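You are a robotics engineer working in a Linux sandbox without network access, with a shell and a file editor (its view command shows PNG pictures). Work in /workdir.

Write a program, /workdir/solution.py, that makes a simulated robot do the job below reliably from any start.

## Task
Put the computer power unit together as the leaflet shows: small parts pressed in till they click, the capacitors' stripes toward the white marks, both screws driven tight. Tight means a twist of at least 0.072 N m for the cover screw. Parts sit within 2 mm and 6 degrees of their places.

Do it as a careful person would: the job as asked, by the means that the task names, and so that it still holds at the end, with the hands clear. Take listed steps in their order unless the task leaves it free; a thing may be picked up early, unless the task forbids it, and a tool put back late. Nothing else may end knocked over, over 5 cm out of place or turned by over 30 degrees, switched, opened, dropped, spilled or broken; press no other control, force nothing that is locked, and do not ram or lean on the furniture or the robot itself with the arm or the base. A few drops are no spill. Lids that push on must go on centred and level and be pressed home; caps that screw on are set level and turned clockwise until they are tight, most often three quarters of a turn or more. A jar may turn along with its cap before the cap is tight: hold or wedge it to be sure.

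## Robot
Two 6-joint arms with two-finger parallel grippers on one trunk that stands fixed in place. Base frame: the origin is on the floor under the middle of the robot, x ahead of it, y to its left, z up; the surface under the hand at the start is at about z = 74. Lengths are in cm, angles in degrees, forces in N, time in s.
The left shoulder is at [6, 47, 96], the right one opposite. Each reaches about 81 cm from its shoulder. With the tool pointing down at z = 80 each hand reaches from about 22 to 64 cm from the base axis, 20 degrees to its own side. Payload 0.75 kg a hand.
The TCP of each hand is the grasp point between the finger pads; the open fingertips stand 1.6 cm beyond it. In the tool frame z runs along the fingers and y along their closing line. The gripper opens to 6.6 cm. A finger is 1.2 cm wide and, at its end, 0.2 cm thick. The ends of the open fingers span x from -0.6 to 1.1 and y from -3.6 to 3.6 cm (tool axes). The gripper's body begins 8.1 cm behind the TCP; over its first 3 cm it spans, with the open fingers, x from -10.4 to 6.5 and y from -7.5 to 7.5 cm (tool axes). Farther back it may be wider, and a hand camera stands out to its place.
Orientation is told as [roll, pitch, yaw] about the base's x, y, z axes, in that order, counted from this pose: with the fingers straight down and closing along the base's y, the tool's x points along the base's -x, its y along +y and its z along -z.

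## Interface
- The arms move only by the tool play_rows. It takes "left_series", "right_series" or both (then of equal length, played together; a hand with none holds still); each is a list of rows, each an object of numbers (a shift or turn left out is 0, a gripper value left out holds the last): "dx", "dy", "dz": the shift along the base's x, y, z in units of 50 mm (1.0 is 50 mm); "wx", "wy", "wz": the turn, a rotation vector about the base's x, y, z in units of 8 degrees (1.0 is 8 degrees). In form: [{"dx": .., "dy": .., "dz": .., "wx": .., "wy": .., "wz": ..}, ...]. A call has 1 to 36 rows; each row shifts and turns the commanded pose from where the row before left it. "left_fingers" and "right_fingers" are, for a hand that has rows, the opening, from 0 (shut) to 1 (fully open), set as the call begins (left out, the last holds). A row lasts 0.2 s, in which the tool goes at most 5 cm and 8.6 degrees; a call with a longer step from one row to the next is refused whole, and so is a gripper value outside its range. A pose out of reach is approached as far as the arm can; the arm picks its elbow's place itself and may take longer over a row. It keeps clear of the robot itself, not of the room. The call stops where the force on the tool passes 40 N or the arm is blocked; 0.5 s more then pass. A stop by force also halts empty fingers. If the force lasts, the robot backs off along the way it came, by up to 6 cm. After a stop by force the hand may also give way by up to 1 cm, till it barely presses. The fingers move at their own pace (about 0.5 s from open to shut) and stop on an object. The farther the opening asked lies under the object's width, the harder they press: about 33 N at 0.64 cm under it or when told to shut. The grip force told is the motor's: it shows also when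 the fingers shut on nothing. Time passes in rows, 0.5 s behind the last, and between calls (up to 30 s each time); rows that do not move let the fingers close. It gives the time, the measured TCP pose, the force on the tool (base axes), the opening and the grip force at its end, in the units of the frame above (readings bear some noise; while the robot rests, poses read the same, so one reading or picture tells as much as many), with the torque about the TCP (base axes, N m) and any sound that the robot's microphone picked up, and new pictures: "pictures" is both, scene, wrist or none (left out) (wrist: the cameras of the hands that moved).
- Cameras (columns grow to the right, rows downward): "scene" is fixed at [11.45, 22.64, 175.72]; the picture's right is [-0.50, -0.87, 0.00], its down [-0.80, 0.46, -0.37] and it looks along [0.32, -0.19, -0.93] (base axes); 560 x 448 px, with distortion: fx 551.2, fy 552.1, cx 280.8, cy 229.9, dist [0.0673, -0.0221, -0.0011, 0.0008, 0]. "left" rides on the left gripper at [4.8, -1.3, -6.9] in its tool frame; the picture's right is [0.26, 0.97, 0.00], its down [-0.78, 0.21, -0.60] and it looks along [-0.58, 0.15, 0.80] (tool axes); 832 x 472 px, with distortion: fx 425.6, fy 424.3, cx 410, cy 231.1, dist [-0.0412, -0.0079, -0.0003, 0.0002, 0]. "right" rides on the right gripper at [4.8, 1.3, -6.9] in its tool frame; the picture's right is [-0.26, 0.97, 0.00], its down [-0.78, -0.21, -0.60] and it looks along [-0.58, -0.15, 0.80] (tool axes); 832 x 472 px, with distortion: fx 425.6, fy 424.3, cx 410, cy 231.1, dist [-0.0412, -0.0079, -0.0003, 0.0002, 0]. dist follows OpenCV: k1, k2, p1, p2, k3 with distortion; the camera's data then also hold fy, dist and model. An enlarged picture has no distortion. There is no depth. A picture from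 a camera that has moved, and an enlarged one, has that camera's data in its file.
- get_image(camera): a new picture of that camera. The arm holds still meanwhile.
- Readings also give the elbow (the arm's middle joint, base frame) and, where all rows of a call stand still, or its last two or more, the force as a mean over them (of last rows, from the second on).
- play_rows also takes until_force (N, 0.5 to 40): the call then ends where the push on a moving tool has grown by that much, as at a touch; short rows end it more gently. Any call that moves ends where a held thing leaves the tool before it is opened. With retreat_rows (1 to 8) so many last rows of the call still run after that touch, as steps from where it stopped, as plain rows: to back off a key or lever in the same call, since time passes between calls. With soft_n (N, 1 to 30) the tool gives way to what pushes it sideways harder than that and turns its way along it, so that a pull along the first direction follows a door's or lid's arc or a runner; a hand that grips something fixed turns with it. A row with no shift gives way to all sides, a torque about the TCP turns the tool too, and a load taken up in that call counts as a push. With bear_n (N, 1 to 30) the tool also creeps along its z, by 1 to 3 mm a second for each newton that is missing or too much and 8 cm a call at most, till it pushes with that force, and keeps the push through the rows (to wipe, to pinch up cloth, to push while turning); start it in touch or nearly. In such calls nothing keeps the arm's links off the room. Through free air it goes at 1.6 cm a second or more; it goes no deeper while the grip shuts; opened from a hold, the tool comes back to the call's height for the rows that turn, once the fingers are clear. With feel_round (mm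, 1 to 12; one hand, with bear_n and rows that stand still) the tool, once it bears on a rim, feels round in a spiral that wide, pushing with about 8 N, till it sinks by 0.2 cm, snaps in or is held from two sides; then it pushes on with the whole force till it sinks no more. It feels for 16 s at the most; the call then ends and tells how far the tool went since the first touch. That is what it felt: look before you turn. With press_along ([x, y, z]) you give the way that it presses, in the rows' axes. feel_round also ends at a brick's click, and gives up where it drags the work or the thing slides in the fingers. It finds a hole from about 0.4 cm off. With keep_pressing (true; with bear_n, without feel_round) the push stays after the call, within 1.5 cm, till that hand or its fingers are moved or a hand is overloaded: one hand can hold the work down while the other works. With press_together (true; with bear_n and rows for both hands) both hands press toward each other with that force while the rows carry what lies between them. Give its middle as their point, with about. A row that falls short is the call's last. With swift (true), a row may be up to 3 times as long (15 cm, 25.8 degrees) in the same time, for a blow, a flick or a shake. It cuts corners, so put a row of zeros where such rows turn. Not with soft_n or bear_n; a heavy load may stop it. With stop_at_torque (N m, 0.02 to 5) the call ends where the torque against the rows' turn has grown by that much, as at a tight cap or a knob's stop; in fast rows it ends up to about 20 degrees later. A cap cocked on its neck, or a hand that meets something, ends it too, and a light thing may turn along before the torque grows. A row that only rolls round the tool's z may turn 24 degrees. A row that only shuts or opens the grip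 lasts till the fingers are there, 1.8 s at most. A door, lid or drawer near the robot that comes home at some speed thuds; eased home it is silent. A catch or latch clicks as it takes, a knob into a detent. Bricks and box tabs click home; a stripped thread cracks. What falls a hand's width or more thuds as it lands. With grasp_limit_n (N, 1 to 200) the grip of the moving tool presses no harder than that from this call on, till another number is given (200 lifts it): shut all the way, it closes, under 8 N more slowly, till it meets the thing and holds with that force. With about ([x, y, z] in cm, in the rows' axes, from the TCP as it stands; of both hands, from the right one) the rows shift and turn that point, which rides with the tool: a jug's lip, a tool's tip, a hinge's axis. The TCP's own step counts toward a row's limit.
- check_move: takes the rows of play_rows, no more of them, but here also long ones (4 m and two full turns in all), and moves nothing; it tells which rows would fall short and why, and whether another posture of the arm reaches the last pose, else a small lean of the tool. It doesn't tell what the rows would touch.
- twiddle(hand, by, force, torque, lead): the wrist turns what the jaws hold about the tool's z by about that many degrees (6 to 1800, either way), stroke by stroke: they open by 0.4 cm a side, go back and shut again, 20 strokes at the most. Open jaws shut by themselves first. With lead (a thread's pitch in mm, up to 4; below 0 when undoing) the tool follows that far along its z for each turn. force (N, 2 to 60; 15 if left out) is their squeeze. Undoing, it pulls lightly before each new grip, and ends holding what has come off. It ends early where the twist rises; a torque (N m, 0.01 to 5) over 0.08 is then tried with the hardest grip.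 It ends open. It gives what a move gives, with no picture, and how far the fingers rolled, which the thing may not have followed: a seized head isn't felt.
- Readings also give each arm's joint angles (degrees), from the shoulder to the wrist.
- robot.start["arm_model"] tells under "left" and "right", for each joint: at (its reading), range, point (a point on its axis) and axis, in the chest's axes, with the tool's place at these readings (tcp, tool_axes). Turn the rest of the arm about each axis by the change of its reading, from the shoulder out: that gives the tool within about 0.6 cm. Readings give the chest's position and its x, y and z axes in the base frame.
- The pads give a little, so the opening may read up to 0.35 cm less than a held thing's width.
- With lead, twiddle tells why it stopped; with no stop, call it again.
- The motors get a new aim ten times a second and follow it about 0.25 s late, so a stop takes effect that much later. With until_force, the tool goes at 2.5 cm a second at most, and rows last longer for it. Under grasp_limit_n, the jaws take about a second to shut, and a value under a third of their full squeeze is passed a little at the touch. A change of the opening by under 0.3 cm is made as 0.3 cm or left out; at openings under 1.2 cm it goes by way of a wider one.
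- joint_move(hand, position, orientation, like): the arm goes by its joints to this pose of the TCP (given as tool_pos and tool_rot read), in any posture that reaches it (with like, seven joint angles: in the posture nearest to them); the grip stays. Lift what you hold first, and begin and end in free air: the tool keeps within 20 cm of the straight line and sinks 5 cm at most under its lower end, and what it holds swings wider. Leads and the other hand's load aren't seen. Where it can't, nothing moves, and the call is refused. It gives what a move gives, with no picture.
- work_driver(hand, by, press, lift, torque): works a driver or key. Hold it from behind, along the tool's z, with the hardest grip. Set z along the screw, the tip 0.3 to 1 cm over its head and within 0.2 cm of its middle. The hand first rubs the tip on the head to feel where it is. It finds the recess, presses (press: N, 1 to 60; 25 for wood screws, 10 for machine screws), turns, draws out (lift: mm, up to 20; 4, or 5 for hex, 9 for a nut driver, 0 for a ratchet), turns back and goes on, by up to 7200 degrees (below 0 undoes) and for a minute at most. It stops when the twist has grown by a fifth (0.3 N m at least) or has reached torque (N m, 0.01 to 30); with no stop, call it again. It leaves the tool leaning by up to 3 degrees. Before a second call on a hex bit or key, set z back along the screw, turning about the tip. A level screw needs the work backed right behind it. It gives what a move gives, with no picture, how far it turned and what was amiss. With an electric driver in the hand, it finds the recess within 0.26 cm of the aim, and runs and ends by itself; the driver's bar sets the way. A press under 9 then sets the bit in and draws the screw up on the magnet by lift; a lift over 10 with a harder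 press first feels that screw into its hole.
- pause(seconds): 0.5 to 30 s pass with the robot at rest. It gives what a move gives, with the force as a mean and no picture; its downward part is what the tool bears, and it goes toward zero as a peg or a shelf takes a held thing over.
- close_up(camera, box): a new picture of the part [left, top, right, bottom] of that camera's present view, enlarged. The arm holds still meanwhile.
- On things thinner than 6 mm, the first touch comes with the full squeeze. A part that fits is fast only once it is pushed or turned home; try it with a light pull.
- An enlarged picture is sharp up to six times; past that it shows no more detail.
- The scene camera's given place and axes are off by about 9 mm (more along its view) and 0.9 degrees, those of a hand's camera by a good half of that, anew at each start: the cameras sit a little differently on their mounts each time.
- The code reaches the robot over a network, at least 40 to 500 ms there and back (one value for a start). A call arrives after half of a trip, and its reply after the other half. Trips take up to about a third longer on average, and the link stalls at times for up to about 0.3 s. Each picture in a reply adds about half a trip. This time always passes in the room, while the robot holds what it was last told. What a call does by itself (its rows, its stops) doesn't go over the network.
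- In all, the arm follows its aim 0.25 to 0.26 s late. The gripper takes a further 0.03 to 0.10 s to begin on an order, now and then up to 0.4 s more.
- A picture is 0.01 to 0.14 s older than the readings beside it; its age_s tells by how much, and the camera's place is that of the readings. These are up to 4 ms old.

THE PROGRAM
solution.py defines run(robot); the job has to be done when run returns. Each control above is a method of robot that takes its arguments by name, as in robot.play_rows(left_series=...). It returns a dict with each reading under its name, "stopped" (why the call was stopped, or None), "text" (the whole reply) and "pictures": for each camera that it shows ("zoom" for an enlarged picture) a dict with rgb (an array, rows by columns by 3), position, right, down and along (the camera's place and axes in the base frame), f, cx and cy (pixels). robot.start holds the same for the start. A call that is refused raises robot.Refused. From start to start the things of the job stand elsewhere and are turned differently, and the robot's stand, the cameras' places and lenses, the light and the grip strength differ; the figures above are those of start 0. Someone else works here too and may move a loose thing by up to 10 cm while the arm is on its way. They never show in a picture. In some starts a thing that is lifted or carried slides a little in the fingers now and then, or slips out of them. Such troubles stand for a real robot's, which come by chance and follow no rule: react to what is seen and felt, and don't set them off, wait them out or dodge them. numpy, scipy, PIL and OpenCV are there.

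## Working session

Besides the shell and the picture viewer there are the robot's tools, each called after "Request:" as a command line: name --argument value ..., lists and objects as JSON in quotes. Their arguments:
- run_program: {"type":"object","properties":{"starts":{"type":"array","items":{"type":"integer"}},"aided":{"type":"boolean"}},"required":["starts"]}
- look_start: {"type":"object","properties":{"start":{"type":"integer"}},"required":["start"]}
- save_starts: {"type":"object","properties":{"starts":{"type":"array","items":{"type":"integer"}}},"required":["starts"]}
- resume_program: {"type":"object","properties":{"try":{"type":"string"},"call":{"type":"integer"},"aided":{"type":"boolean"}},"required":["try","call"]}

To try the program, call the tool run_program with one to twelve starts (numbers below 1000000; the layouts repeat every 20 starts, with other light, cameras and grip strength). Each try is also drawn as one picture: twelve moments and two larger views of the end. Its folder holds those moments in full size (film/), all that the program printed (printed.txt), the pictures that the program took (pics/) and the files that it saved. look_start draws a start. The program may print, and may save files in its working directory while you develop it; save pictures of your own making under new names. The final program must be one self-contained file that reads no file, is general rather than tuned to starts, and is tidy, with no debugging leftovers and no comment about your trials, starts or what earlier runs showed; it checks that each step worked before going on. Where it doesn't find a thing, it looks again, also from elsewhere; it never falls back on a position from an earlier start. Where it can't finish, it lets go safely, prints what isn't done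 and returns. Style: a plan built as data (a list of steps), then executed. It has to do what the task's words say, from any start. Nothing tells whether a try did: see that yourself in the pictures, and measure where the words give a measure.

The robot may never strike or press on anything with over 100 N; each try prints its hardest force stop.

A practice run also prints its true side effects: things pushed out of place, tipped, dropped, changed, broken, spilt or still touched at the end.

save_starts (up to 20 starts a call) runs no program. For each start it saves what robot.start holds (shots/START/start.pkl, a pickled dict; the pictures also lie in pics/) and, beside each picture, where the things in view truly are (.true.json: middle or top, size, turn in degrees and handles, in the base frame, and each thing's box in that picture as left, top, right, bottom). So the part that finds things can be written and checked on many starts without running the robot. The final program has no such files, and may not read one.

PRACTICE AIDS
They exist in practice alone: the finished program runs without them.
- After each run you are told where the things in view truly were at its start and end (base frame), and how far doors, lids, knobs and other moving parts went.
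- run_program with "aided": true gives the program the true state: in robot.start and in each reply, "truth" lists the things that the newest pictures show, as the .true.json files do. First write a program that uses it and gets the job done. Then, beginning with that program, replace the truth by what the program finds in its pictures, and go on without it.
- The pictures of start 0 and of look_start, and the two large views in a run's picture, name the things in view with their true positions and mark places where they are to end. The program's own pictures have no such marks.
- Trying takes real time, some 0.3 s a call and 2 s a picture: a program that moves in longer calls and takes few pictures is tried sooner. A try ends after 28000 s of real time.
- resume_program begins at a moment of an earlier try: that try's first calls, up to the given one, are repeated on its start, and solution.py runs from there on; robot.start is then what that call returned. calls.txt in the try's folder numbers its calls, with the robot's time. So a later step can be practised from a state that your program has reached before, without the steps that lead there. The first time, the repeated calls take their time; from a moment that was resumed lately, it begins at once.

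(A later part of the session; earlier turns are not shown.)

```bash
cd /workdir && cat src/k_handling.py
```

```text
# ---------------------------------------------------------------- handling

# A part rides on parent at one of the seats. Its foot gets there by way of the gates, which are shifts from the seat.
# It is held up at the height rim if it misses its way in, and sinks below the height inside if it finds it.
# It is let go at the height drop, and pressed with up to force, at its top if by the fingertips.
Fitting = namedtuple('Fitting', 'parent seats rim inside gates drop force top snaps', defaults=((), 0.0, 0, None, False))
CARD_HOLDER = Fitting('world', [HELD_READY['card'][0]], rim=1.6, inside=0.9, drop=0.2)
FINGER_FRICTION = 30
# Where the way in is felt for: along the camera's line of sight, which is least sure, and across it.
PROBES = 0.16 * np.array([(0, 0), (0, 0), (1, 0), (-1, 0), (0, 1), (0, -1), (2, 0), (-2, 0), (1, 1), (-1, -1), (1, -1), (-1, 1)])


def gates_of(fitting):
    return np.array([*fitting.gates, (0, 0, fitting.rim + 0.45)])


def miss_of(name, seat, place):
    """How far a part is from a seat; a big one counts as high as its tilt lifts its edge."""
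    miss, kind = gap(seat, place), kind_of(name)
    return miss[:3] + is_big(kind) * 0.7 * MESHES[kind].radius * math.radians(norm(miss[3:5])) * Z


class Hold:
    """A part in a hand, from taking it up to letting it go."""

    def __init__(self, scene, arm, name, grasp):
        self.scene, self.arm, self.name, self.grasp = scene, arm, name, grasp
        self.rest, self.pinch = scene.pose_of(name), carry(inverse(grasp.tool), grasp.point)

    def in_hand(self):
        return self.scene.beliefs[self.name].mean

    def tool_for(self, place, shift=(0, 0, 0)):
        """The pose of the hand that brings the part to a place."""
        return shifted(place, shift) @ inverse(self.in_hand())

    def as_held(self):
        """The grasp as it has turned out."""
        return self.grasp._replace(tool=inverse(self.in_hand()), span=self.arm.gape())

    def grips(self):
        """Whether the fingers stand as far apart as they do round the part."""
        return max(self.grasp.width - 0.45, 0.08) < self.arm.opening < self.grasp.span + 0.25

    def doubt(self, in_hand, scale):
        """How far the part may have slid between the fingers, mostly up or down, and turned about where they pinch it."""
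        to_origin, slide = lever(in_hand[:3, 3] - self.pinch), np.r_[0.09 * self.arm.tool()[2, :3] * (1, 0, 1), 0, 0, 0]
        return scale**2 * to_origin @ (spread_of(0.02, 0.03, 0.02, 0.7, 3.0, 0.7) + np.outer(slide, slide)) @ to_origin.T

    def widest_opening(self, tool):
        """How far the fingers can open round the part without touching what stands next to it."""
        terrain, least = self.scene.terrain(self.arm), min(self.grasp.span + 2 * LEAST_PLAY, FULL_OPENING)
        for opening in np.arange(roomy_opening(self.grasp), least, -0.2):
            outline = hand_outline(opening)
            if terrain.clearance(tool[None], outline - np.outer(outline[:, 3] == 0, (0, 0, 0.16, 0)), 1)[0] > 0:
                return opening
        return least

    def see(self, around=(), wide=False, shift=0.7):
        """Look at the part together with what lies around its goal, allowing that it has shifted so much in the hand."""
        scene, arm, name = self.scene, self.arm, self.name
        if not self.grips():
            raise Trouble(f'the {name} has slipped')
        scene.loosen(name, self.doubt(self.in_hand(), shift))
        around = np.vstack([scene.outline_of(name, 0.5), *around])
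        return scene.look(arm, around, wide, name, 0.55 if shift < 1 else 1.0).support(name)[0]

    def pick(self):
        """Take the part and lift it clear of its place."""
        scene, arm, name, grasp, pinch = self.scene, self.arm, self.name, self.grasp, self.pinch

        def goal(height):
            return shifted(scene.pose_of(name) @ grasp.tool, height * Z)

        opening = self.widest_opening(goal(0))
        travel(scene, arm, goal(3.5), opening)
        see_resting(scene, arm, name)
        glide(arm, goal(1.4))
        trim(arm, goal(1.1), pinch, 0.15, 0.45)
        see_resting(scene, arm, name, False)
        trim(arm, goal(-tip_error(arm, goal(0), pinch)[2]), pinch, 0.08)
        trim(arm, goal(0), pinch, 0.1, 0.12)
        arm.set_opening(0.0, 5)
        if not self.grips():
            arm.set_opening(opening, 4)
            glide(arm, goal(3.5))
            scene.lose_track(name)
            raise Trouble(f'the fingers did not close on the {name}')
        before = inverse(arm.tool()) @ scene.pose_of(name)
        squared = 1.0 if arm.opening < grasp.width + 0.15 else 0.4
        rotation = turn(squared * np.degrees(np.cross(before[:3, :3] @ grasp.axis, Y))) @ before[:3, :3]
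        in_hand = pose(carry(before, grasp.point) * (1, 0, 1) - rotation @ grasp.point, rotation)
        doubt = self.doubt(in_hand, 0.7) + spread_of(0.05, 0, 0.05, 0, 0, 0)
        scene.beliefs[name] = Belief(name, arm.side, in_hand, doubt * (1 + 4 * (grasp.span - grasp.width))**2)
        scene.hold, scene.taken_from[name] = self, self.rest
        if not glide(arm, shifted(arm.tool(), 3.0 * Z)):
            raise Trouble(f'the {name} does not come up')
        self.see()

    def let_go(self, parent):
        """Open the fingers where the part now rests, and raise them clear of it."""
        self.scene.put(self.name, parent, self.scene.pose_of(self.name), (0.1, 0.1, 0.1, 2, 2, 2))
        self.scene.hold = None
        self.arm.set_opening(self.widest_opening(self.arm.tool()), 4)
        glide(self.arm, shifted(self.arm.tool(), 3.0 * Z))

    def set_down(self, place):
        """Rest the part on the bench."""
        scene, arm, name, pinch = self.scene, self.arm, self.name, self.pinch
        travel(scene, arm, self.tool_for(place, 2.0 * Z))
        self.see(wide=True)
        glide(arm, self.tool_for(place, 0.7 * Z))
        trim(arm, self.tool_for(place, 0.5 * Z), pinch, 0.3, 0.3)
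        inch(arm, tip_error(arm, self.tool_for(place, -0.15 * Z), pinch) * (0, 0, 1, 1, 1, 1), pinch, True, 4, touching=True)
        self.let_go('world')
        scene.put(name, 'world', shifted(place, (scene.pose_of(name) - place)[:3, 3] * (1, 1, 0)), resting_doubt(kind_of(name)))
        see_resting(scene, arm, name)

    def has_slid(self, place):
        """Whether the part sits so askew in the fingers that the hand has no room to bring it to a place."""
        slide = gap(self.grasp.tool @ pose(self.pinch), self.as_held().tool @ pose(self.pinch))
        if norm(slide[:3]) < 0.25 and norm(slide[3:]) < 6:
            return False
        return np.isinf(grasp_costs(self.arm, self.scene.terrain(self.arm), place[None], [self.as_held()], 1.0)[0, 0])

    def insert(self, seat, fitting):
        """Take the part through its gates, feel for its way in, press it and let go."""
        scene, arm, name = self.scene, self.arm, self.name

        def place():
            return scene.pose_of(fitting.parent) @ seat

        def goal(shift):
            return self.tool_for(place(), shift)

        def look(wide=False, shift=0.7):
            around = [scene.outline_of(name, 1.5, place())]
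            if self.see(around, wide, shift) < 0.5 and not is_big(kind_of(name)) and self.see(around, True, 3.0) < 0.5:
                raise Trouble(f'the {name} has turned in the fingers')
            return miss_of(name, place(), scene.pose_of(name))

        def foot():
            return self.in_hand()[:3, 3]

        def is_inside(miss):
            return norm((miss - aim)[:2]) < 0.35 and miss[2] < inside

        gates, aim, inside = gates_of(fitting), np.zeros(3), fitting.inside
        travel(scene, arm, goal(gates[0] + 1.5 * Z))
        look(True)
        ray = unit(scene.pose_of(name)[:3, 3] - (arm.tool() @ arm.mount)[:3, 3])
        for probe in np.c_[PROBES, np.zeros(len(PROBES))] @ turn(heading(ray) * Z).T:
            if self.has_slid(shifted(place(), fitting.drop * Z)):
                raise Trouble(f'the {name} has slid in the fingers')
            for gate in gates + aim + probe:
                glide(arm, goal(gate))
                trim(arm, goal(gate), foot(), 0.15)
                look()
                trim(arm, goal(gate), foot(), 0.05, 0.25)
            if fitting.rim - fitting.drop > 2 and touch_down(arm, goal((fitting.rim - 0.7) * Z), foot()):
                glide(arm, goal((fitting.drop + 0.7) * Z), 0.3)
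            touch_down(arm, goal((fitting.drop - 0.25) * Z), foot())
            miss = look()
            if arm.clicked or is_inside(miss):
                press(arm, self.pinch, min(fitting.force, FINGER_FRICTION) * (not fitting.drop))
                if arm.clicked or not fitting.snaps or is_inside(miss := look(shift=3.0)):
                    break
            elif abs(miss[2] - fitting.rim) < 0.45:
                # The part stands on the rim. What its height is seen wrong by tells the error along the line of sight.
                aim = np.clip((miss[2] - fitting.rim) * np.r_[ray[:2] * ray[2] / (ray[2]**2 + 0.04), 1], -0.35, 0.35)
                inside = max(inside, miss[2] - (fitting.rim - fitting.inside) / 2 - 0.04)
            gates, inside = gates[-1:], max(inside, min(inside + 0.03, fitting.inside + 0.15))
            glide(arm, shifted(arm.tool(), max(gates[0, 2] + aim[2] - miss[2], 0.5) * Z))
        else:
            raise Trouble(f'the {name} does not go in')
        self.let_go(fitting.parent)
        scene.put(name, fitting.parent, place(), (0.1, 0.1, 0.1 + 0.15 * fitting.drop, 1, 1, 1))

    def has_lost(self):
        """Whether the part has slipped out of the fingers."""
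        self.arm.set_opening(0.0)
        if self.arm.opening < 0.08:
            self.scene.hold = None
        return self.scene.hold is None

    def put_aside(self):
        """Put the part on a free spot where it is easily taken again, or note that it has slipped out."""
        scene, arm, name = self.scene, self.arm, self.name
        if self.has_lost():
            scene.forget(name)
            return
        self.grasp = self.as_held()._replace(width=arm.gape())
        if name == 'card' and is_upright(self.rest):
            self.insert(CARD_HOLDER.seats[0], CARD_HOLDER)
            return
        places = staging_places(kind_of(name), scene.terrain(arm), self.rest)
        costs = np.min([grasp_costs(arm, scene.terrain(arm), pose(height * Z) @ places, [self.grasp], 3.0)[:, 0] + 10 * height
                        for height in (0.4, 0.8, 1.3)], 0)
        costs += 0.03 * np.linalg.norm(places[:, :3, 3] - arm.tool()[:3, 3], axis=1)
        best = np.argsort(costs)[:24]
        costs = costs[best] + np.minimum(handiness(scene, name, places[best]), 10)
        if np.isinf(costs.min(initial=np.inf)):
            raise Trouble(f'there is no place to put the {name} down')
        self.set_down(places[best[np.argmin(costs)]])

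    def abandon(self):
        """Lower the part onto whatever is under it, and let go."""
        scene, arm = self.scene, self.arm
        points = np.vstack([carry(scene.pose_of(self.name), MESHES[kind_of(self.name)].points),
                            carry(arm.tool(), hand_outline(arm.opening)[:, :3])])
        glide(arm, shifted(arm.tool(), -max(scene.terrain(arm).room(points, 0).min(), 0) * Z))
        self.let_go('world')


def push_home(scene, name, spot, force):
    """Press on a spot of a part with shut fingertips; returns the arm that did."""
    place, parent = scene.beliefs[name].mean, scene.beliefs[name].parent
    arms, tools = list(scene.arms.values()), poses_with(FINGERTIP, carry(scene.pose_of(name), spot) + 0.3 * Z)
    leans = np.degrees(np.arccos(-tools[:, 2, 2]))
    costs = [stance_costs(arm, scene.terrain(arm), tools, 0.0, 3.0) + (leans / 25)**2 for arm in arms]
    side, best = np.unravel_index(np.argmin(costs), np.shape(costs))
    if np.isinf(costs[side][best]):
        raise Trouble(f'no fingertip reaches the top of the {name}')

    def goal(height):
        top = carry(scene.pose_of(name), spot)
        top[2] = max(top[2], carry(scene.pose_of(parent) @ place, spot)[2])
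        return poses_with(FINGERTIP, top + height * Z)[best]

    arm = arms[side]
    travel(scene, arm, goal(2.0), 2.5)
    see_resting(scene, arm, name)
    arm.set_opening(0.0)
    glide(arm, goal(0.9))
    trim(arm, goal(0.7), FINGERTIP, 0.12, 0.3)
    touch_down(arm, goal(-0.7), FINGERTIP)
    press(arm, FINGERTIP, force)
    glide(arm, goal(3.0))
    arm.set_opening(3.0)
    return arm


def free_seats(scene, name, fitting):
    """The seats that no other part of the kind has taken."""
    taken = [belief.mean for other, belief in scene.beliefs.items()
             if other != name and kind_of(other) == kind_of(name) and belief.parent == fitting.parent]
    return np.array([seat for seat in fitting.seats if all(norm((seat - place)[:2, 3]) > 1 for place in taken)])


def sits_right(scene, arm, name, fitting):
    """Whether a hand that is over a part sees it in one of its seats."""
    scene.loosen(name, NUDGED)
    if scene.look(arm, scene.outline_of(name, 2.0), True, name).support(name)[0] < 0.52:
        see_resting(scene, go_and_see(scene, scene.arms.values(), top_of(scene, name), 22) or arm, name)
    place = scene.beliefs[name].mean
    seat = min(fitting.seats, key=lambda seat: norm(gap(seat, place) * (9, 9, 9, 1, 1, 1)))
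    miss = miss_of(name, seat, place)
    return norm(miss[:2]) < 0.15 + 0.04 * MESHES[kind_of(name)].radius and miss[2] < 0.45 and norm(gap(seat, place)[3:]) < 10


def persist(scene, attempt, *arguments):
    """Repeat an attempt till it tells that it is done; after a setback, empty the hand and start over."""
    setbacks = []
    for count in range(20):
        try:
            if scene.hold and count:
                scene.hold.put_aside()
            if attempt(scene, *arguments):
                return
        except Trouble as trouble:
            print(f'Setback: {trouble}.')
            scene.loosen('case', spread_of(0.1, 0.1, 0, 0, 0, 0.7))
            setbacks.append(str(trouble))
            if setbacks.count(str(trouble)) > 3:
                raise
    raise Trouble('it takes too many moves')


def hands_empty(scene):
    return scene.hold is None


def take_up(scene, name, move):
    hold = Hold(scene, move.arm, name, move.grasp)
    with shunning(move.arm, hold.rest @ move.grasp.tool):
        hold.pick()
    return hold


@contextlib.contextmanager
def shunning(arm, tool):
    """If what is done here goes wrong, other poses of the hand are preferred from now on."""
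    try:
        yield
    except Trouble:
        arm.failed_poses.append(tool)
        raise


def free_up(scene, names):
    """Take up a part that would be hard to get at once the unit is shut; tells whether none is left that can be."""
    for name in names:
        if name not in scene.beliefs:
            find(scene, name)
        if handiness(scene, name, [scene.pose_of(name)])[0] > CRAMPED:
            find(scene, name)
            move = plan_fetch(scene, name)
            if move:
                take_up(scene, name, move)
                return False
    return True


def install(scene, name, fitting):
    """Move a part to its seat, or to the bench where one grasp cannot do it; tells whether it is seated."""
    find(scene, name)
    if kind_of(name) in ('fan', 'capacitor'):
        examine(scene, name)
    goals = pose(fitting.drop * Z) @ scene.pose_of(fitting.parent) @ free_seats(scene, name, fitting)
    move = plan_move(scene, name, goals, gates_of(fitting)[0][2] + 1.5 - fitting.drop)
    if not move:
        move = plan_fetch(scene, name)
        if not move:
            raise Trouble(f'no hand can take the {name}')
        take_up(scene, name, move)
        return False
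    seat = inverse(scene.pose_of(fitting.parent)) @ shifted(move.target, -fitting.drop * Z)
    hold, arm = take_up(scene, name, move), move.arm
    for other in scene.arms.values():
        other.clicked = False
    with shunning(arm, move.target @ move.grasp.tool):
        if not move.final:
            hold.set_down(move.target)
            return False
        hold.insert(seat, fitting)
    if fitting.top and not arm.clicked:
        arm = push_home(scene, name, fitting.top, fitting.force)
    if fitting.snaps and not arm.clicked:
        raise Trouble(f'the {name} has not clicked')
    if not fitting.snaps and not sits_right(scene, arm, name, fitting):
        raise Trouble(f'the {name} does not sit right')
    scene.put(name, fitting.parent, scene.pose_of(fitting.parent) @ seat, (0.05, 0.05, 0.03, *[2 / MESHES[kind_of(name)].radius] * 3))
    return True
```

```bash
cd /workdir && cat src/l_screws.py src/m_plan.py
```

```text
# ---------------------------------------------------------------- screws
# The fingertips run a screw down, which takes many turns; the driver then tightens it. Both work
# in clockwise strokes about the screw's axis, with the hand leaning where the screw is far away.

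HEADINGS = np.arange(0, 360, 5)
SPINS = np.array([pose(rotation=turn(angle * Z)) for angle in HEADINGS])
COVER_TOP, SHANK, HEAD_TOP, PITCH, FREE_RUN = 7.76, 1.18, 1.56, 0.07, 2300
TUBE_MOUTH, HANDLE_HEIGHT, HANDLE_WIDTH, DRIVER_LEAN = 7.54, 16.3, 3.3, 55
DRIVING_FORCE, TIGHT_TWIST = 10, 0.25
Stroke = namedtuple('Stroke', 'cost first span')


def about(centre, angle, hold):
    """The tool pose that a hold has on an upright axis through centre, at a heading."""
    return pose(centre, turn(angle * Z)) @ hold


def heading_costs(arm, terrain, centre, hold, opening, lift=1.0):
    """How awkward a hold is at each of the headings. A joint that whirls, or an arm at full stretch, is hard to steer."""
    tools = pose(centre) @ SPINS @ hold
    joints, cost = arm.joints_for(tools), stance_costs(arm, terrain, tools, opening, lift)
    with np.errstate(invalid='ignore'):
        jump, stretch = np.abs(joints - np.roll(joints, 1, 0)).max(1), joints[:, 2] - UPPER_ARM_BEND
        return np.where(jump < 20, cost + (jump / 12)**2 + (np.maximum(22 - stretch, 0) / 2.5)**2, np.inf)


def best_stroke(costs, spans, haste):
    """The stroke that best weighs an easy way and an easy start against a long span."""
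    strokes = []
    for span in spans:
        total = np.mean([np.roll(costs, k) for k in range(span // 5 + 1)], 0) + 1.5 * costs + haste / span
        strokes.append(Stroke(total.min(), HEADINGS[np.argmin(total)], span))
    return min(strokes)


def swing(arm, centre, hold, start, end, point=None, force=0.0):
    """Turn a hold about an upright axis from one heading to another, bearing down with a point of the hand if told."""
    angles = np.linspace(start, end, int(abs(end - start) / 6) + 2)[1:]
    path = arm.joints_for(np.array([about(centre, angle, hold) for angle in angles]))
    return arm.follow(path, force > 0, np.array([bearing(arm, point, force, joints) for joints in path]) if force else None)


def hole_of(scene, name):
    """The cover's hole that a screw stands in, in the cover's axes."""
    return np.sign(scene.beliefs[name].mean[0, 3] * SCREW_HOLE[0]) * np.array([*SCREW_HOLE, 0])


def reckon_screw(scene, name, turned):
    """Believe a screw to stand in its hole, as deep as that many degrees have taken it."""
    height = COVER_TOP - SHANK + max(FREE_RUN - turned, 0) / 360 * PITCH
    scene.put(name, 'cover', scene.pose_of('cover') @ pose(hole_of(scene, name) + height * Z), (0.03, 0.03, 0.05, 0.5, 0.5, 0.5))


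def finger_hold(lean):
    """The tool pose for pinching a head on the z axis with the fingertips on z = 0, and the point that pinches."""
    rotation, pinch = tool_rotation(0, lean), FINGERTIP + lean / 70 * X
    rise = (0.5 - abs(lean) / 70) * abs(math.sin(math.radians(lean)))
    return pose(rise * Z - rotation @ pinch, rotation), pinch


def run_down(scene, name):
    """Turn a screw in with the fingertips till it is finger-tight; they slip on it from then on."""
    def centre(height):
        return carry(scene.pose_of('cover'), hole_of(scene, name) + (COVER_TOP + height) * Z)

    def offer(arm, terrain, lean):
        stroke = best_stroke(heading_costs(arm, terrain, centre(0.5), finger_hold(lean)[0], 2.2), range(50, 171, 20), 300)
        return stroke.cost + (lean / 30)**2, stroke, arm, lean

    terrains = [(arm, scene.terrain(arm, [name])) for arm in scene.arms.values()]
    offers = [offer(arm, terrain, lean) for arm, terrain in terrains for lean in (0, 15, -15, 25, -25, 35, -35)]
    cost, (_, first, span), arm, lean = min(offers, key=lambda entry: entry[0])
    if np.isinf(cost):
        raise Trouble(f'no hand can turn the {name}')
    (hold, pinch), turned, misses = finger_hold(lean), 0.0, 0
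    travel(scene, arm, about(centre(2.5), first, hold), 2.2)
    while turned < 1.15 * FREE_RUN:
        reckon_screw(scene, name, turned)
        scene.look(arm, scene.outline_of(name, 1.0), not turned)
        trim(arm, about(centre(0.3), first, hold), pinch, 0.08, 0.25)
        lower(arm, about(centre(-0.2), first, hold), pinch, 2)
        arm.set_opening(0.0, 4)
        gained = 0.0
        if 0.6 < arm.opening < 1.0:
            swing(arm, centre(-0.05), hold, first, first - span, pinch, 2.0)
            gained = span + tip_error(arm, about(centre(0), first - span, hold), pinch)[5]
        arm.set_opening(2.2, 3)
        swing(arm, centre(0.6), hold, first - gained, first)
        turned, misses = turned + max(gained - 5, 0), 0 if gained > 20 else misses + 1
        if misses > 5:
            raise Trouble(f'the fingers get no grip on the {name}')
    glide(arm, about(centre(3.0), first, hold))
    reckon_screw(scene, name, turned)
    return True


class Driver(Hold):
    """The screwdriver, held aslant in the right hand. The left hand's camera watches its tip."""

    def __init__(self, scene, angle):
        """Take the driver from its tube, at a heading that is a given one to within quarter turns, or at any."""
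        arm, handle = scene.arms['right'], HANDLE_HEIGHT * Z
        scene.loosen('driver', spread_of(0.2, 0.2, 0.05, 1.5, 1.5, 0))
        if go_and_see(scene, [arm], carry(scene.pose_of('driver'), handle), 24, [Z - Y, Z - X]):
            scene.look(arm, scene.outline_of('driver', 2.0), True, 'driver')
        hold, place = pose(handle, tool_rotation(0, DRIVER_LEAN)) @ pose(-0.2 * X), scene.pose_of('driver')
        costs = heading_costs(arm, scene.terrain(arm), place[:3, 3], hold, 5.0, TUBE_MOUTH + 4)
        if angle is not None:
            costs += (wrapped(4 * (HEADINGS - angle)) / 8)**2
        self.helper, self.taken_at = scene.arms['left'], HEADINGS[np.argmin(costs)]
        tool = about((0, 0, 0), self.taken_at - heading(place[:3, 0]), hold)
        super().__init__(scene, arm, 'driver', Grasp(tool, handle, tool[:3, 1], HANDLE_WIDTH, HANDLE_WIDTH, 0))
        self.pick()

    def grips(self):
        return HANDLE_WIDTH - 1.2 < self.arm.opening < HANDLE_WIDTH + 0.25

    def tip(self):
        return self.in_hand()[:3, 3]

    def hold(self):
        """The tool pose that stands the driver upright on the origin."""
        up = self.in_hand()[:3, 2]
        across = unit(Y - up * up[1])
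        rotation = np.array([np.cross(across, up), across, up])
        return pose(-rotation @ self.tip(), rotation)

    def look(self, target, shift, wide=False):
        """Look at the tip and a target under it, allowing that the driver has shifted so much in the hand."""
        scene, arm = self.scene, self.arm
        arm.crept(arm.read, scene.robot.pause(seconds=0.5))
        if not self.grips():
            raise Trouble('the driver has slipped')
        scene.loosen('driver', self.doubt(self.in_hand(), shift) + spread_of(0.03, 0.03, 0.03, 0.1, 0.1, 0.1))
        around = np.vstack([target + corners(*[(-1.5, 1.5)] * 3), scene.pose_of('driver')[:3, 3] + 3 * Z])
        share, count = scene.look(self.helper, around, wide, 'driver').support('driver')
        if share < 0.45 and count > 10:
            raise Trouble('the driver has turned in the fingers')

    def watch(self, target):
        """Bring the helper's camera to see the tip over a target from two sides in turn."""
        scene, helper = self.scene, self.helper
        slants = [turn(angle * Z) @ X + rise * Z for angle in range(45, 200, 22) for rise in (0.7, 1.2)]
        choices = sorted(((cost + penalty, tool) for distance, penalty in ((28, 0), (38, 0), (48, 6))
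                          for cost, _, tool in viewpoints(scene, helper, target, distance, slants)), key=lambda choice: choice[0])
        ways = [unit((tool @ helper.mount)[:3, 3] - target) for _, tool in choices]
        pairs = [(choices[j][0] + choices[k][0] + 40 * max(ways[j] @ ways[k] - 0.8, 0), k, j)
                 for j, k in itertools.combinations_with_replacement(range(len(choices)), 2)]
        scene.loosen('driver', spread_of(0.2, 0.2, 0.2, 0.5, 0.5, 0.1))
        for shift, k in zip((0.7, 0.0), min(pairs, default=())[1:]):
            carry_to(scene, helper, choices[k][1], FULL_OPENING)
            helper.unsettle(0.2)
            self.look(target, shift, True)

    def seat(self, head, angle):
        """Lower the tip into the recess of the head that head() locates, and press on it."""
        def goal(height):
            return about(head() + height * Z, angle, self.hold())

        for _ in range(6):
            for height in (0.35, 0.15):
                trim(self.arm, goal(height), self.tip(), 0.07, 0.2)
                self.look(head(), 0.03)
            lower(self.arm, goal(-0.45), self.tip())
            self.look(head(), 0.1)
            miss = self.scene.pose_of('driver')[:3, 3] - head()
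            if norm(miss[:2]) < 0.15 and -0.45 < miss[2] < 0.05:
                self.arm.follow([self.arm.joints] * 3, True, np.array([bearing(self.arm, self.tip(), DRIVING_FORCE)] * 3))
                self.look(head(), 0.3)
                return
            glide(self.arm, goal(0.8))
            self.look(head(), 0.15)
        raise Trouble('the driver does not find the recess')

    def twists(self, centre, first, span, force):
        """Turn clockwise in small steps, as far as the arm reaches; yields each heading and the twist read there."""
        hold = self.hold()
        for angle in range(first - 5, first - span - 1, -5):
            if not self.arm.joints_for(about(centre, angle, hold))[2] > UPPER_ARM_BEND + 8:
                return
            swing(self.arm, centre, hold, angle + 5, angle, self.tip(), force)
            yield angle, self.arm.reply['right_moment'][2]

    def stroke(self, head):
        """Drive a screw by one stroke; returns whether it came tight, and how far the hand turned.

        The joints' friction shows in the twist, so the stroke is first made in free air.
        """
        scene, arm = self.scene, self.arm
        costs = heading_costs(arm, scene.terrain(arm), head() + 0.5 * Z, self.hold(), HANDLE_WIDTH)
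        cost, first, span = best_stroke(costs, range(30, 131, 10), 400)
        if np.isinf(cost):
            raise Trouble('the driver does not reach the screw')
        travel(scene, arm, about(head() + 1.5 * Z, first, self.hold()))
        idle = dict(self.twists(head() + 1.5 * Z, first, span, 0.0))
        swing(arm, head() + 1.5 * Z, self.hold(), min(idle, default=first), first)
        self.watch(head())
        self.seat(head, first)
        park(scene, self.helper)
        tight, angle, before = False, first, 0.0
        for angle, twist in self.twists(head() - 0.3 * Z, first, first - min(idle, default=first), DRIVING_FORCE):
            twist -= max(idle[angle], np.median(list(idle.values())))
            tight, before = min(twist, before + 0.1) > TIGHT_TWIST, twist
            if tight:
                break
        swing(arm, head() - 0.3 * Z, self.hold(), angle, angle + 10, self.tip(), 3.0)
        self.draw_out(angle + 10)
        return tight, first - angle

    def draw_out(self, angle):
        """Lift the bit out of the recess, turning it to and fro under a growing pull if it sticks."""
        arm, start = self.arm, self.scene.pose_of('driver')[:3, 3]
        for count in range(8):
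            arm.ease()
            goal = about(start + (0.9 + 0.4 * count) * Z, angle - 4 * (count % 2), self.hold())
            arm.follow(straight(arm, arm.tool(), goal, 0.3), True)
            if self.scene.pose_of('driver')[2, 3] > start[2] + 0.6:
                glide(arm, shifted(arm.tool(), 1.2 * Z))
                return
        raise Trouble('the bit does not come out of the screw')

    def put_aside(self):
        """Stand the driver in its tube, turned as it was. If it has slipped out, it is looked for there."""
        scene, arm, stand = self.scene, self.arm, np.array([*DRIVER_STAND, 0])
        if self.has_lost():
            scene.put('driver', 'world', self.rest, HELD_READY['driver'][1])
            return

        def goal(height):
            return about(stand + height * Z, self.taken_at, self.hold())

        travel(scene, arm, goal(TUBE_MOUTH + 1.5))
        self.watch(stand + TUBE_MOUTH * Z)
        for _ in range(4):
            trim(arm, goal(TUBE_MOUTH + 0.6), self.tip(), 0.1)
            lower(arm, goal(TUBE_MOUTH - 0.9), self.tip())
            self.look(stand + TUBE_MOUTH * Z, 0.1)
            miss = scene.pose_of('driver')[:3, 3] - stand
            if norm(miss[:2]) < 0.6 and miss[2] < TUBE_MOUTH - 0.4:
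                break
            glide(arm, goal(TUBE_MOUTH + 1.0))
            self.look(stand + TUBE_MOUTH * Z, 0.3)
        else:
            raise Trouble('the driver does not find its tube')
        park(scene, self.helper)
        glide(arm, goal(0.7))
        lower(arm, goal(-0.1), self.tip())
        self.let_go('world')
        glide(arm, shifted(arm.tool(), 4.0 * Z))


def tighten(scene, name):
    """Drive a screw till its twist rises.

    The bit takes the cross only every quarter turn. Where a stroke is shorter than that, the driver
    is taken anew, so that the next stroke goes on where the last one ended.
    """
    angle = None

    def attempt(scene):
        nonlocal angle
        driver = scene.hold or Driver(scene, angle)
        for _ in range(4):
            tight, span = driver.stroke(lambda: carry(scene.pose_of(name), HEAD_TOP * Z))
            if tight or span < 100:
                break
        angle = driver.taken_at + span - 10
        return tight

    persist(scene, attempt)
# ---------------------------------------------------------------- the plan


def spun(position, count):
    """Seats at one position, turned in so many even steps."""
    return [pose(position, turn(360 * k / count * Z)) for k in range(count)]


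SCREWS = ['screw 1', 'screw 2']
SCREW_SEATS = [seat for sign in (1, -1) for seat in spun((sign * SCREW_HOLE[0], sign * SCREW_HOLE[1], COVER_TOP - 0.72), 24)]
SCREW_FITTING = Fitting('cover', SCREW_SEATS, rim=0.78, inside=0.22, drop=0.2)
BOARD_GATES = [(0, -0.5, 8.6), (0, -0.5, 6.2), (0, 0.45, 4.8), (0, 0.3, 2.5)]

PLAN = [
    ('look the bench over', get_bearings),
    ('have the screws within reach', persist, free_up, SCREWS),
    ('set the supply board on its pegs', persist, install, 'board',
     Fitting('case', spun(BOARD_SEAT, 1), rim=0.95, inside=0.5, gates=BOARD_GATES, force=15)),
    ('press in the fuse', persist, install, 'fuse',
     Fitting('board', spun((*FUSE_CLIPS, 1.07), 1), rim=0.52, inside=0.36, force=42, top=(0, 0, 0.31), snaps=True)),
    ('press in the choke', persist, install, 'choke',
     Fitting('board', spun((*CHOKE_SOCKET, 0.08), 2), rim=0.55, inside=0.25, force=54, top=(0, 0, 3.31), snaps=True)),
    ('press in the control card', persist, install, 'card',
     Fitting('board', spun((*CARD_SLOT, 0.15), 1), rim=0.56, inside=0.36, force=42, top=(0, 0, 4.63), snaps=True)),
    ('press in the first capacitor', persist, install, 'capacitor 1',
     Fitting('board', spun((*RINGS[1], 0.08), 1), rim=0.42, inside=0.3, force=42, top=(0, 0, 4.0), snaps=True)),
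    ('press in the second capacitor', persist, install, 'capacitor 2',
     Fitting('board', spun((*RINGS[0], 0.08), 1), rim=0.42, inside=0.3, force=42, top=(0, 0, 4.0), snaps=True)),
    ('slide in the fan', persist, install, 'fan',
     Fitting('case', spun((*FAN_SLOT, 0.25), 1), rim=4.8, inside=2.2, gates=[(0, 0.45, 8.7)], drop=1.6, force=20, top=(0, 0, 8.02))),
    ('have the screws within reach still', persist, free_up, SCREWS),
    ('put on the cover', persist, install, 'cover',
     Fitting('case', spun(COVER_SEAT, 2), rim=0.8, inside=0.6, gates=[(0, 0, 8.3)], force=10)),
    ('set the first screw in its hole', persist, install, 'screw 1', SCREW_FITTING),
    ('run the first screw down', persist, run_down, 'screw 1'),
    ('set the second screw in its hole', persist, install, 'screw 2', SCREW_FITTING),
    ('run the second screw down', persist, run_down, 'screw 2'),
    ('drive the first screw tight', tighten, 'screw 1'),
    ('drive the second screw tight', tighten, 'screw 2'),
    ('put the driver back', persist, hands_empty),
]


def abandon_part(scene):
    if scene.hold:
        scene.hold.abandon()


def leave(scene):
    """Get the hands empty and clear of the work."""
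    for step, *arguments in [(persist, hands_empty), (abandon_part,)] + [(park, arm) for arm in scene.arms.values()]:
        try:
            step(scene, *arguments)
        except Exception as trouble:
            print(f'Trouble in clearing the hands: {trouble}.')


def carry_out(scene, steps):
    for number, (title, step, *arguments) in enumerate(steps):
        try:
            step(scene, *arguments)
        except Exception as trouble:
            print(f'Could not {title}: {trouble}.')
            print('Not done:', '; '.join(step[0] for step in steps[number:]) + '.')
            break
        print(f'Done: {title}.')
    leave(scene)


def run(robot):
    carry_out(Scene(robot), PLAN)
```

```bash
cd /workdir && cat src/f_terrain.py src/g_scene.py
```

```text
# ---------------------------------------------------------------- keeping clear

MARGINS = np.array([0.1, 0.2, 0.4, 0.8, 1.5, 2.5, 4.5])


def lattice(xs, ys, zs, spacing):
    """Points on the faces of a box."""
    axes = [np.linspace(a, b, int(math.ceil((b - a) / spacing)) + 1) for a, b in (xs, ys, zs)]
    points = corners(*axes)
    return points[((points == points.min(0)) | (points == points.max(0))).any(1)]


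def finger_outline():
    """Points on the finger of the +y side, with the grade of margin that each needs."""
    points = []
    for z in (1.6, 1.25, 0.9, 0.45, 0.0, -0.6, -1.2, -2.0, -2.8, -3.6):
        part = (1.6 - z) / 5.2
        for x in np.linspace(-0.2 - 1.8 * part, 0.8 + 1.2 * part, 3 + int(3 * part)):
            points += [(x, y, z, 0 if z > -0.1 else 1) for y in (0.5 * part, 0.16 + 2.25 * part)]
    knuckle = lattice((-2.8, 2.8), (0.55, 3.2), (-7.0, -4.5), 1.4)
    return np.vstack([points, np.c_[knuckle, np.full(len(knuckle), 2)]])


FINGER = finger_outline()
PALM = np.vstack([np.c_[points, np.full(len(points), grade)] for points, grade in (
    (lattice((-3.1, 3.1), (-7.5, 7.5), (-9.6, -7.2), 1.6), 3),
    (lattice((3.1, 6.5), (-2.6, 2.6), (-9.6, -6.9), 1.8), 3),
    (lattice((-2.1, 2.1), (-2.1, 2.1), (-2.3, 0), 1.5) @ turn(-25 * Y) + (-8.25, 0, -10.4), 3),
    (lattice((-3.0, 3.0), (-3.0, 3.0), (-22.0, -10.0), 3.0), 4))])


def hand_outline(opening):
    finger = FINGER + (0, opening / 2, 0, 0)
    return np.vstack([finger, finger * (1, -1, 1, 1), PALM])


def surface_points(mesh, count):
    """Points strewn evenly over a mesh, the face of each, and the area that each stands for."""
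    a, b, c = (mesh.points[mesh.faces[:, k]] for k in range(3))
    areas = np.cumsum(np.linalg.norm(np.cross(b - a, c - a), axis=1) / 2)
    face = np.searchsorted(areas, (np.arange(count) + 0.5) / count * areas[-1])
    u, v = np.sqrt(np.arange(count) * 0.7549 % 1)[:, None], (np.arange(count) * 0.5698 % 1)[:, None]
    return a[face] * (1 - u) + b[face] * u * (1 - v) + c[face] * u * v, face, areas[-1] / count


class Terrain:
    """How high things stand over each spot. What clears it may also rise straight up."""

    CELL, CORNER, SHAPE = 0.1, np.array([-40.0, -60.0]), (800, 1200)

    def __init__(self, things):
        heights = np.full(self.SHAPE, -1.2, np.float32)
        tops = np.vstack([carry(place, mesh.points)[mesh.faces[mesh.normals @ place[2, :3] > -0.01]]
                          for mesh, place in things])
        outlines = np.rint((tops[..., 1::-1] - self.CORNER[::-1]) / self.CELL * 16).astype(np.int32)
        levels = tops[..., 2].max(1)
        for k in np.argsort(levels):
            cv2.fillConvexPoly(heights, outlines[k], float(levels[k]), shift=4)
        self.heights, self.grown = heights, np.empty((len(MARGINS), *self.SHAPE), np.float32)
        reached = 0
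        for grade, margin in enumerate(MARGINS):
            for reached in range(reached + 1, round(margin / self.CELL) + 1):
                shape = cv2.MORPH_CROSS if reached % 2 else cv2.MORPH_RECT
                heights = cv2.dilate(heights, cv2.getStructuringElement(shape, (3, 3)))
            self.grown[grade] = heights + 0.8 * margin

    def cells(self, points):
        cells = np.clip((points[..., :2] - self.CORNER) / self.CELL + 0.5, 0, np.subtract(self.SHAPE, 1)).astype(int)
        return cells[..., 0], cells[..., 1]

    def room(self, points, grades):
        """How far each point lies over the terrain grown by the margin of its grade."""
        return points[..., 2] - self.grown[(np.clip(grades, 0, len(MARGINS) - 1), *self.cells(points))]

    def clearance(self, tools, outline, extra=0):
        """The least room of an outline, for each of a stack of poses."""
        points = outline[:, :3] @ np.swapaxes(tools[:, :3, :3], 1, 2) + tools[:, None, :3, 3]
        return self.room(points, outline[:, 3].astype(int) + extra).min(1)

    def forearm_clearance(self, arm, joints):
        swing, upper = np.radians(arm.kinematics.sense * joints[:, 0]), np.radians(joints[:, 1] + UPPER_ARM_BEND)
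        lower = np.radians(joints[:, 1] + joints[:, 2])
        along = np.linspace(0.3, 1.0, 6) * FOREARM
        out = UPPER_ARM * np.sin(upper)[:, None] + np.sin(lower)[:, None] * along
        up = UPPER_ARM * np.cos(upper)[:, None] + np.cos(lower)[:, None] * along
        points = np.stack([out * np.cos(swing)[:, None], out * np.sin(swing)[:, None], up - 2.0], -1)
        return self.room(carry(arm.ends()[0], points + arm.kinematics.shoulder), 6).min(1)

    def in_sight(self, eyes, target):
        """Whether the target can be seen from each of these places."""
        rays = eyes - target
        steps = np.arange(1.0, 20.0, 0.2)[:, None, None] * rays / np.linalg.norm(rays, axis=1, keepdims=True) + target
        return (steps[..., 2] > self.heights[self.cells(steps)]).all(0)


def strain(joints):
    """How awkward postures are; infinite where the arm cannot hold them or steer well."""
    with np.errstate(invalid='ignore'):
        slack = np.minimum(joints - JOINT_LOW, JOINT_HIGH - joints).min(-1)
        stretch = joints[..., 2] - UPPER_ARM_BEND
        usable = (slack > 3) & (stretch > 14) & (joints[..., 4] > 12)
        cost = (np.maximum(35 - stretch, 0) / 20)**2 + (np.maximum(30 - joints[..., 4], 0) / 18)**2
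        cost += (np.maximum(15 - slack, 0) / 12)**2 + (joints[..., 3] / 150)**2
    return np.where(usable, cost, np.inf)


def eased(count):
    return (1 - np.cos(np.linspace(0, np.pi, count + 1)[1:])) / 2


def straight(arm, start, end, pace=1.0):
    """Joint angles along the straight line between two poses, a row apart."""
    step = gap(start, end)
    count = int(1.6 * max(norm(step[:3]) / pace, norm(step[3:]) / (3 * pace))) + 1
    return arm.joints_for(np.array([nudged(start, step * part) for part in eased(count)]))


def arch(start, end, rise):
    """Joint angles from one posture to another, with the shoulder raised on the way."""
    count = int(1.6 * max(np.abs((end - start) * (2.2, 2.2, 1.5, 1, 1, 0.7)).max() / 9, rise / 3)) + 2
    parts = eased(count)
    path = start + parts[:, None] * (end - start)
    lift = rise * 2 * np.sqrt(parts * (1 - parts))
    path[:, 1] -= lift
    path[:, 4] = np.clip(path[:, 4] + lift * np.cos(np.radians(path[:, 3])), 5, JOINT_HIGH[4] - 3)
    return path


def way_to(arm, goal, terrain, outline):
    """Joint angles that lead to a pose: straight up, over everything, and straight down.

    Where the arm does not reach high enough for that, the hand leans as it rises.
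    """
    def stairs(tool, margin, lean):
        lifts = np.array([0.0, 1.5, 3.0, 5.0, 7.0, 9.0, 12.0, 15.0, 18.0, 22.0])
        across = np.cross(Z, unit(tool[:3, 3] - carry(arm.ends()[0], arm.kinematics.shoulder)))
        tools = np.array([nudged(tool, lift * np.r_[Z, lean * across]) for lift in lifts])
        joints = arm.joints_for(tools)
        fine = (joints[:, 2] > UPPER_ARM_BEND + 12) & (joints > JOINT_LOW).all(1) & (joints < JOINT_HIGH).all(1)
        fine = (fine | (lifts == 0)) & np.isfinite(joints).all(1) & (terrain.clearance(tools, outline, margin) > 0)
        return list(zip(lifts[fine], tools[fine], joints[fine]))[:3]

    start = arm.tool()
    for leans, (near, far) in itertools.product([(0, 0), (-0.7, 0), (0, -0.7)], [(2, 3), (2, 2), (1, 2), (1, 1), (0, 1), (0, 0)]):
        choices = [(up[0] + down[0] + 0.7 * rise, up, down, rise) for up in stairs(start, near, leans[0])
                   for down in stairs(goal, near, leans[1]) for rise in (0, 4, 8, 13, 19, 27)]
        for _, up, down, rise in sorted(choices, key=lambda choice: choice[0]):
            path = arch(up[2], down[2], rise)
            dense = np.linspace(np.vstack([up[2], path[:-1]]), path, 3, endpoint=False).reshape(-1, 6)
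            tools = np.array([arm.tool(joints) for joints in dense])
            away = np.minimum(*[np.linalg.norm(tools[:, :3, 3] - end[1][:3, 3], axis=1) for end in (up, down)]) > 4
            if (terrain.clearance(tools, outline, near).min() > -0.1 and terrain.forearm_clearance(arm, dense).min() > 0
                    and (terrain.clearance(tools, outline, far)[away] > 0).all()):
                return [*(straight(arm, start, up[1]) if up[0] else ()), *path,
                        *(straight(arm, down[1], goal) if down[0] else ())]
    return None
# ---------------------------------------------------------------- what is where

MESHES = {name: Mesh(solids) for name, solids in dict(
    bench=bench_solids(), case=case_solids(), board=board_solids(), fuse=fuse_solids(), choke=choke_solids(),
    card=card_solids(), capacitor=capacitor_solids(), fan=fan_solids(), cover=cover_solids(), screw=screw_solids(),
    driver=driver_solids(), finger=finger_solids(), finger2=mirrored(finger_solids()), knuckle=knuckle_solids(),
    knuckle2=mirrored(knuckle_solids())).items()}
LEAFLET = Mesh([solid for k in range(26) for solid in box((17 + 0.5 * k, 40), (-34, 34), (-1.2, k), 'white')])
TRUNK = Mesh(box((-5, 17.2), (-62, 62), (70, 83.5), 'black'))
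UNSEEN = Mesh(box((-15, 15), (-38, 42), (0, 9.3), 'black'))
ELBOW_ROOM = Mesh(post(0, 0, 8.0, (-8, 8), 'black'))
BENCH_HEIGHT = 75.2
TALL_PARTS = {'board', 'fan', 'cover'}

# Where the kit's holders keep their parts, and how closely.
HELD_READY = {
    'case': (pose((1, 0, 0)), (0.06, 0.06, 0.01, 0.05, 0.05, 0.5)),
    'board': (pose((6, 17.1, 1.36)), (0.1, 0.1, 0.03, 0.3, 0.3, 1)),
    'fuse': (pose((-11.5, 17, 1.1)), (0.03, 0.05, 0.03, 1, 0.1, 1)),
    'card': (pose((-11.5, 26.5, 0.3)), (0.08, 0.05, 0.03, 1, 3, 2)),
    'driver': (pose((*DRIVER_STAND, 0)), (0.3, 0.3, 0.1, 3, 3, 0.1)),
}
LEAST_DOUBT = spread_of(0.01, 0.01, 0.01, 0.1, 0.1, 0.1)


def kind_of(name):
    return name.split()[0]


def finger_bodies(frame, opening, blind):
    return [Body(MESHES[name + suffix], frame, pose(sign * opening / 2 * Y), blind or name == 'knuckle')
            for name in ('finger', 'knuckle') for suffix, sign in (('', 1), ('2', -1))]


def locate_bench(views):
    """The pose of the work board in the base frame: the oblong that covers the most brown."""
    xs, ys = np.arange(-10, 110, 0.5), np.arange(-70, 80, 0.5)
    ground = np.stack(np.broadcast_arrays(xs[:, None], ys, BENCH_HEIGHT), -1)
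    votes = np.zeros(ground.shape[:2], np.float32)
    for view in views:
        lit, hues = view.tones[..., 0] > 3.45, view.tones[..., 1:]
        hues = hues - np.median(hues[lit & (hues[..., 0] < np.median(hues[lit][:, 0]))], 0)
        brown = np.square((hues - (0.42, 0.04)) / (0.13, 0.05)).sum(-1) < 2.4
        pixels = view.project({'base': np.eye(4)}, ground)
        votes += look_up(np.float32(brown - 0.5 * (lit & (hues[..., 0] < 0.2))), pixels) * view.holds(pixels)
    around = corners(*[np.arange(-45, 45.1, 0.5)] * 2, [0]).reshape(181, 181, 3)
    best = []
    for yaw in range(-12, 13, 2):
        outside = (np.abs(around @ turn(yaw * Z)[:, :2]) - (15, 38)).max(-1)
        shape = np.float32(2.0 * (outside < 0) - (outside < 4))
        _, score, _, (column, row) = cv2.minMaxLoc(cv2.filter2D(votes, -1, shape, borderType=cv2.BORDER_CONSTANT))
        best.append((score, xs[row], ys[column], yaw))
    _, x, y, yaw = max(best)
    return pose((x, y, BENCH_HEIGHT), turn(yaw * Z))


class Scene:
    """Beliefs about the parts, kept true by the pictures of the hand cameras."""

    def __init__(self, robot):
        self.robot = robot
        self.arms = {side: Arm(robot, side) for side in SIDES}
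        self.beliefs = {name: Belief(name, 'world', place, spread_of(*doubt)) for name, (place, doubt) in HELD_READY.items()}
        self.taken_from = {name: place for name, (place, _) in HELD_READY.items()}
        self.last_seen, self.hold = {}, None

    def pose_of(self, name):
        if name in self.beliefs:
            return self.pose_of(self.beliefs[name].parent) @ self.beliefs[name].mean
        return self.arms[name].tool() if name in self.arms else np.eye(4)

    def poses(self):
        return {name: self.pose_of(name) for name in ['world', *self.arms, *self.beliefs]}

    def bodies(self, without=()):
        return [Body(MESHES['bench'], 'world')] + [
            Body(MESHES[kind_of(name)], name) for name in self.beliefs if name not in without]

    def put(self, name, parent, place, doubt):
        """Believe that a part lies at this place in the world and from now on rides on parent."""
        self.beliefs[name] = Belief(name, parent, inverse(self.pose_of(parent)) @ place, spread_of(*doubt))

    def forget(self, name):
        self.last_seen[name] = self.pose_of(name)
        del self.beliefs[name]

    def lose_track(self, name):
        """Forget a part that may have gone astray, so that it is searched for."""
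        if not is_big(kind_of(name)) or self.beliefs[name].parent == 'world' and name != 'driver':
            self.forget(name)

    def loosen(self, name, spread):
        """Allow that a part has shifted since it was last seen."""
        self.beliefs[name] = self.beliefs[name]._replace(spread=self.beliefs[name].spread + spread)

    def terrain(self, arm, without=(), added=()):
        held = [name for name, belief in self.beliefs.items() if belief.parent in self.arms]
        things = [(body.mesh, self.pose_of(body.frame)) for body in self.bodies([*held, *without])]
        things += [(LEAFLET, np.eye(4)), (TRUNK, arm.ends()[0])] + [(UNSEEN, np.eye(4))] * bool(TALL_PARTS - set(self.beliefs))
        other = self.arms.get(self.beliefs['driver'].parent, arm)
        if other is not arm and 'driver' not in without:
            things += [(ELBOW_ROOM, pose(point)) for point in other.spine()]
        return Terrain([*things, *added])

    def view(self, arm, around=None):
        """A new picture from a hand's camera, enlarged to take in some points if they are given."""
        if around is None:
            picture = self.robot.get_image(camera=arm.side)['pictures'][arm.side]
        else:
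            picture = self.robot.close_up(camera=arm.side, box=self.zoom_box(arm, around))['pictures']['zoom']
        arm.crept(arm.locate, camera_pose(picture) @ inverse(arm.told_mount))
        fingers = [body for hand in self.arms.values() for body in finger_bodies(hand.side, hand.gape(), True)]
        return View(picture, arm.side, arm.mount, fingers)

    def zoom_box(self, arm, points):
        wide = self.robot.start['pictures'][arm.side]
        size = np.array(wide['rgb'].shape[1::-1])
        local = carry(inverse(arm.tool() @ arm.mount), points)
        pixels = wide['f'] * local[:, :2] / np.maximum(local[:, 2:], 2.0) + (wide['cx'], wide['cy'])
        low, high = np.clip(pixels.min(0), 0, size), np.clip(pixels.max(0), 0, size)
        half = size / 2 * np.clip(((high - low) / size).max(), 0.25, 1.0)
        middle = np.clip((low + high) / 2, half, size - half)
        return [int(value) for value in (*(middle - half), *(middle + half))]

    def fit(self, arm, views):
        return Fit(views, self.bodies(), self.poses(), [arm.belief(), *self.beliefs.values()])

    def adopt(self, arm, fit):
        arm.learn(fit.belief(arm.side))
        for name, old in self.beliefs.items():
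            new = fit.belief(name, old.parent)
            self.beliefs[name] = new._replace(spread=new.spread + LEAST_DOUBT * (np.diag(new.spread) < 0.98 * np.diag(old.spread)))

    def look(self, arm, around=None, wide=True, focus=None, enough=0.55):
        """Bring the beliefs in line with new pictures: a wide one, and one enlarged around some points.

        The part in focus is searched for more widely unless a large enough share of its edges is found.
        """
        views = [self.view(arm)] if wide else []
        if around is not None:
            views.append(self.view(arm, around))
        fit, doubt = self.fit(arm, views), arm.belief().spread
        if np.trace(doubt[:3, :3]) > 0.3**2:
            fit.search(arm.side, doubt, (8, 4))
        fit.refine(10, 6, 4)
        if not self.registered(fit):
            fit = self.fit(arm, views).search(arm.side, 9 * doubt, (8, 4)).refine(10, 6, 4)
        if focus and fit.support(focus)[0] < enough:
            axes = both(fit.poses[self.beliefs[focus].parent])
            slack = 16 * axes @ self.beliefs[focus].spread @ axes.T
            again = Fit(views, fit.bodies, fit.poses, fit.beliefs).search(focus, slack, (12, 6)).refine(8, 5, 4)
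            fit = again if again.support(focus)[0] > fit.support(focus)[0] + 0.1 else fit
        if self.registered(fit):
            self.adopt(arm, fit)
        return fit

    @staticmethod
    def registered(fit):
        share, count = fit.support('world', *fit.riders('case'))
        return share > 0.5 or count < 40

    def outline_of(self, name, margin=0.0, place=None):
        """The corners of a box around a part."""
        points = MESHES[kind_of(name)].points
        return carry(self.pose_of(name) if place is None else place, corners(*zip(points.min(0) - margin, points.max(0) + margin)))

    def calibrate_camera(self, arm):
        """Find where a camera sits on its hand from how the fingers show; returns a view with open fingers."""
        views = []
        for opening in (1.2, 2.6, 4.4, FULL_OPENING):
            arm.set_opening(opening)
            picture = self.robot.get_image(camera=arm.side)['pictures'][arm.side]
            views.append(View(picture, 'camera', np.eye(4), finger_bodies('hand', arm.opening, False)))
        belief = Belief('camera', 'hand', arm.mount, spread_of(0.5, 0.5, 0.5, 0.5, 0.5, 0.5))
        fit = Fit(views, [], {'hand': np.eye(4), 'camera': arm.mount}, [belief])
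        fit.search('camera', belief.spread, (12, 6)).refine(20, 10, 6, 4)
        if fit.support()[0] < 0.6:
            raise Trouble(f'the {arm.side} camera does not show its fingers clearly')
        arm.mount = fit.poses['camera']
        return picture

    def register(self, arm, picture):
        """Find the work board in an arm's first picture, and with it the arm's place in the world."""
        own = View(picture, 'base', arm.reading @ arm.mount)
        fixed = self.robot.get_image(camera='scene')['pictures']['scene']
        fixed = View(fixed, 'base', camera_pose(fixed))
        stands = [other.ends()[0] for other in self.arms.values() if other.errors.any()]
        stands += [inverse(locate_bench(views)) for views in ([own], [own, fixed], [fixed])]
        view, tries = View(picture, arm.side, arm.mount, finger_bodies(arm.side, arm.opening, True)), []
        for arm.stand in stands:
            fit = self.fit(arm, [view]).search(arm.side, arm.belief().spread, (16, 8, 4)).refine(12, 8, 5, 4)
            tries.append((fit.support()[0] * (fit.support()[1] > 150), arm.stand, fit))
            if tries[-1][0] > 0.7:
                break
        support, arm.stand, fit = max(tries, key=lambda entry: entry[0])
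        if support < 0.58:
            raise Trouble(f'the {arm.side} camera does not show the work board')
        self.adopt(arm, fit)
        return fit
```

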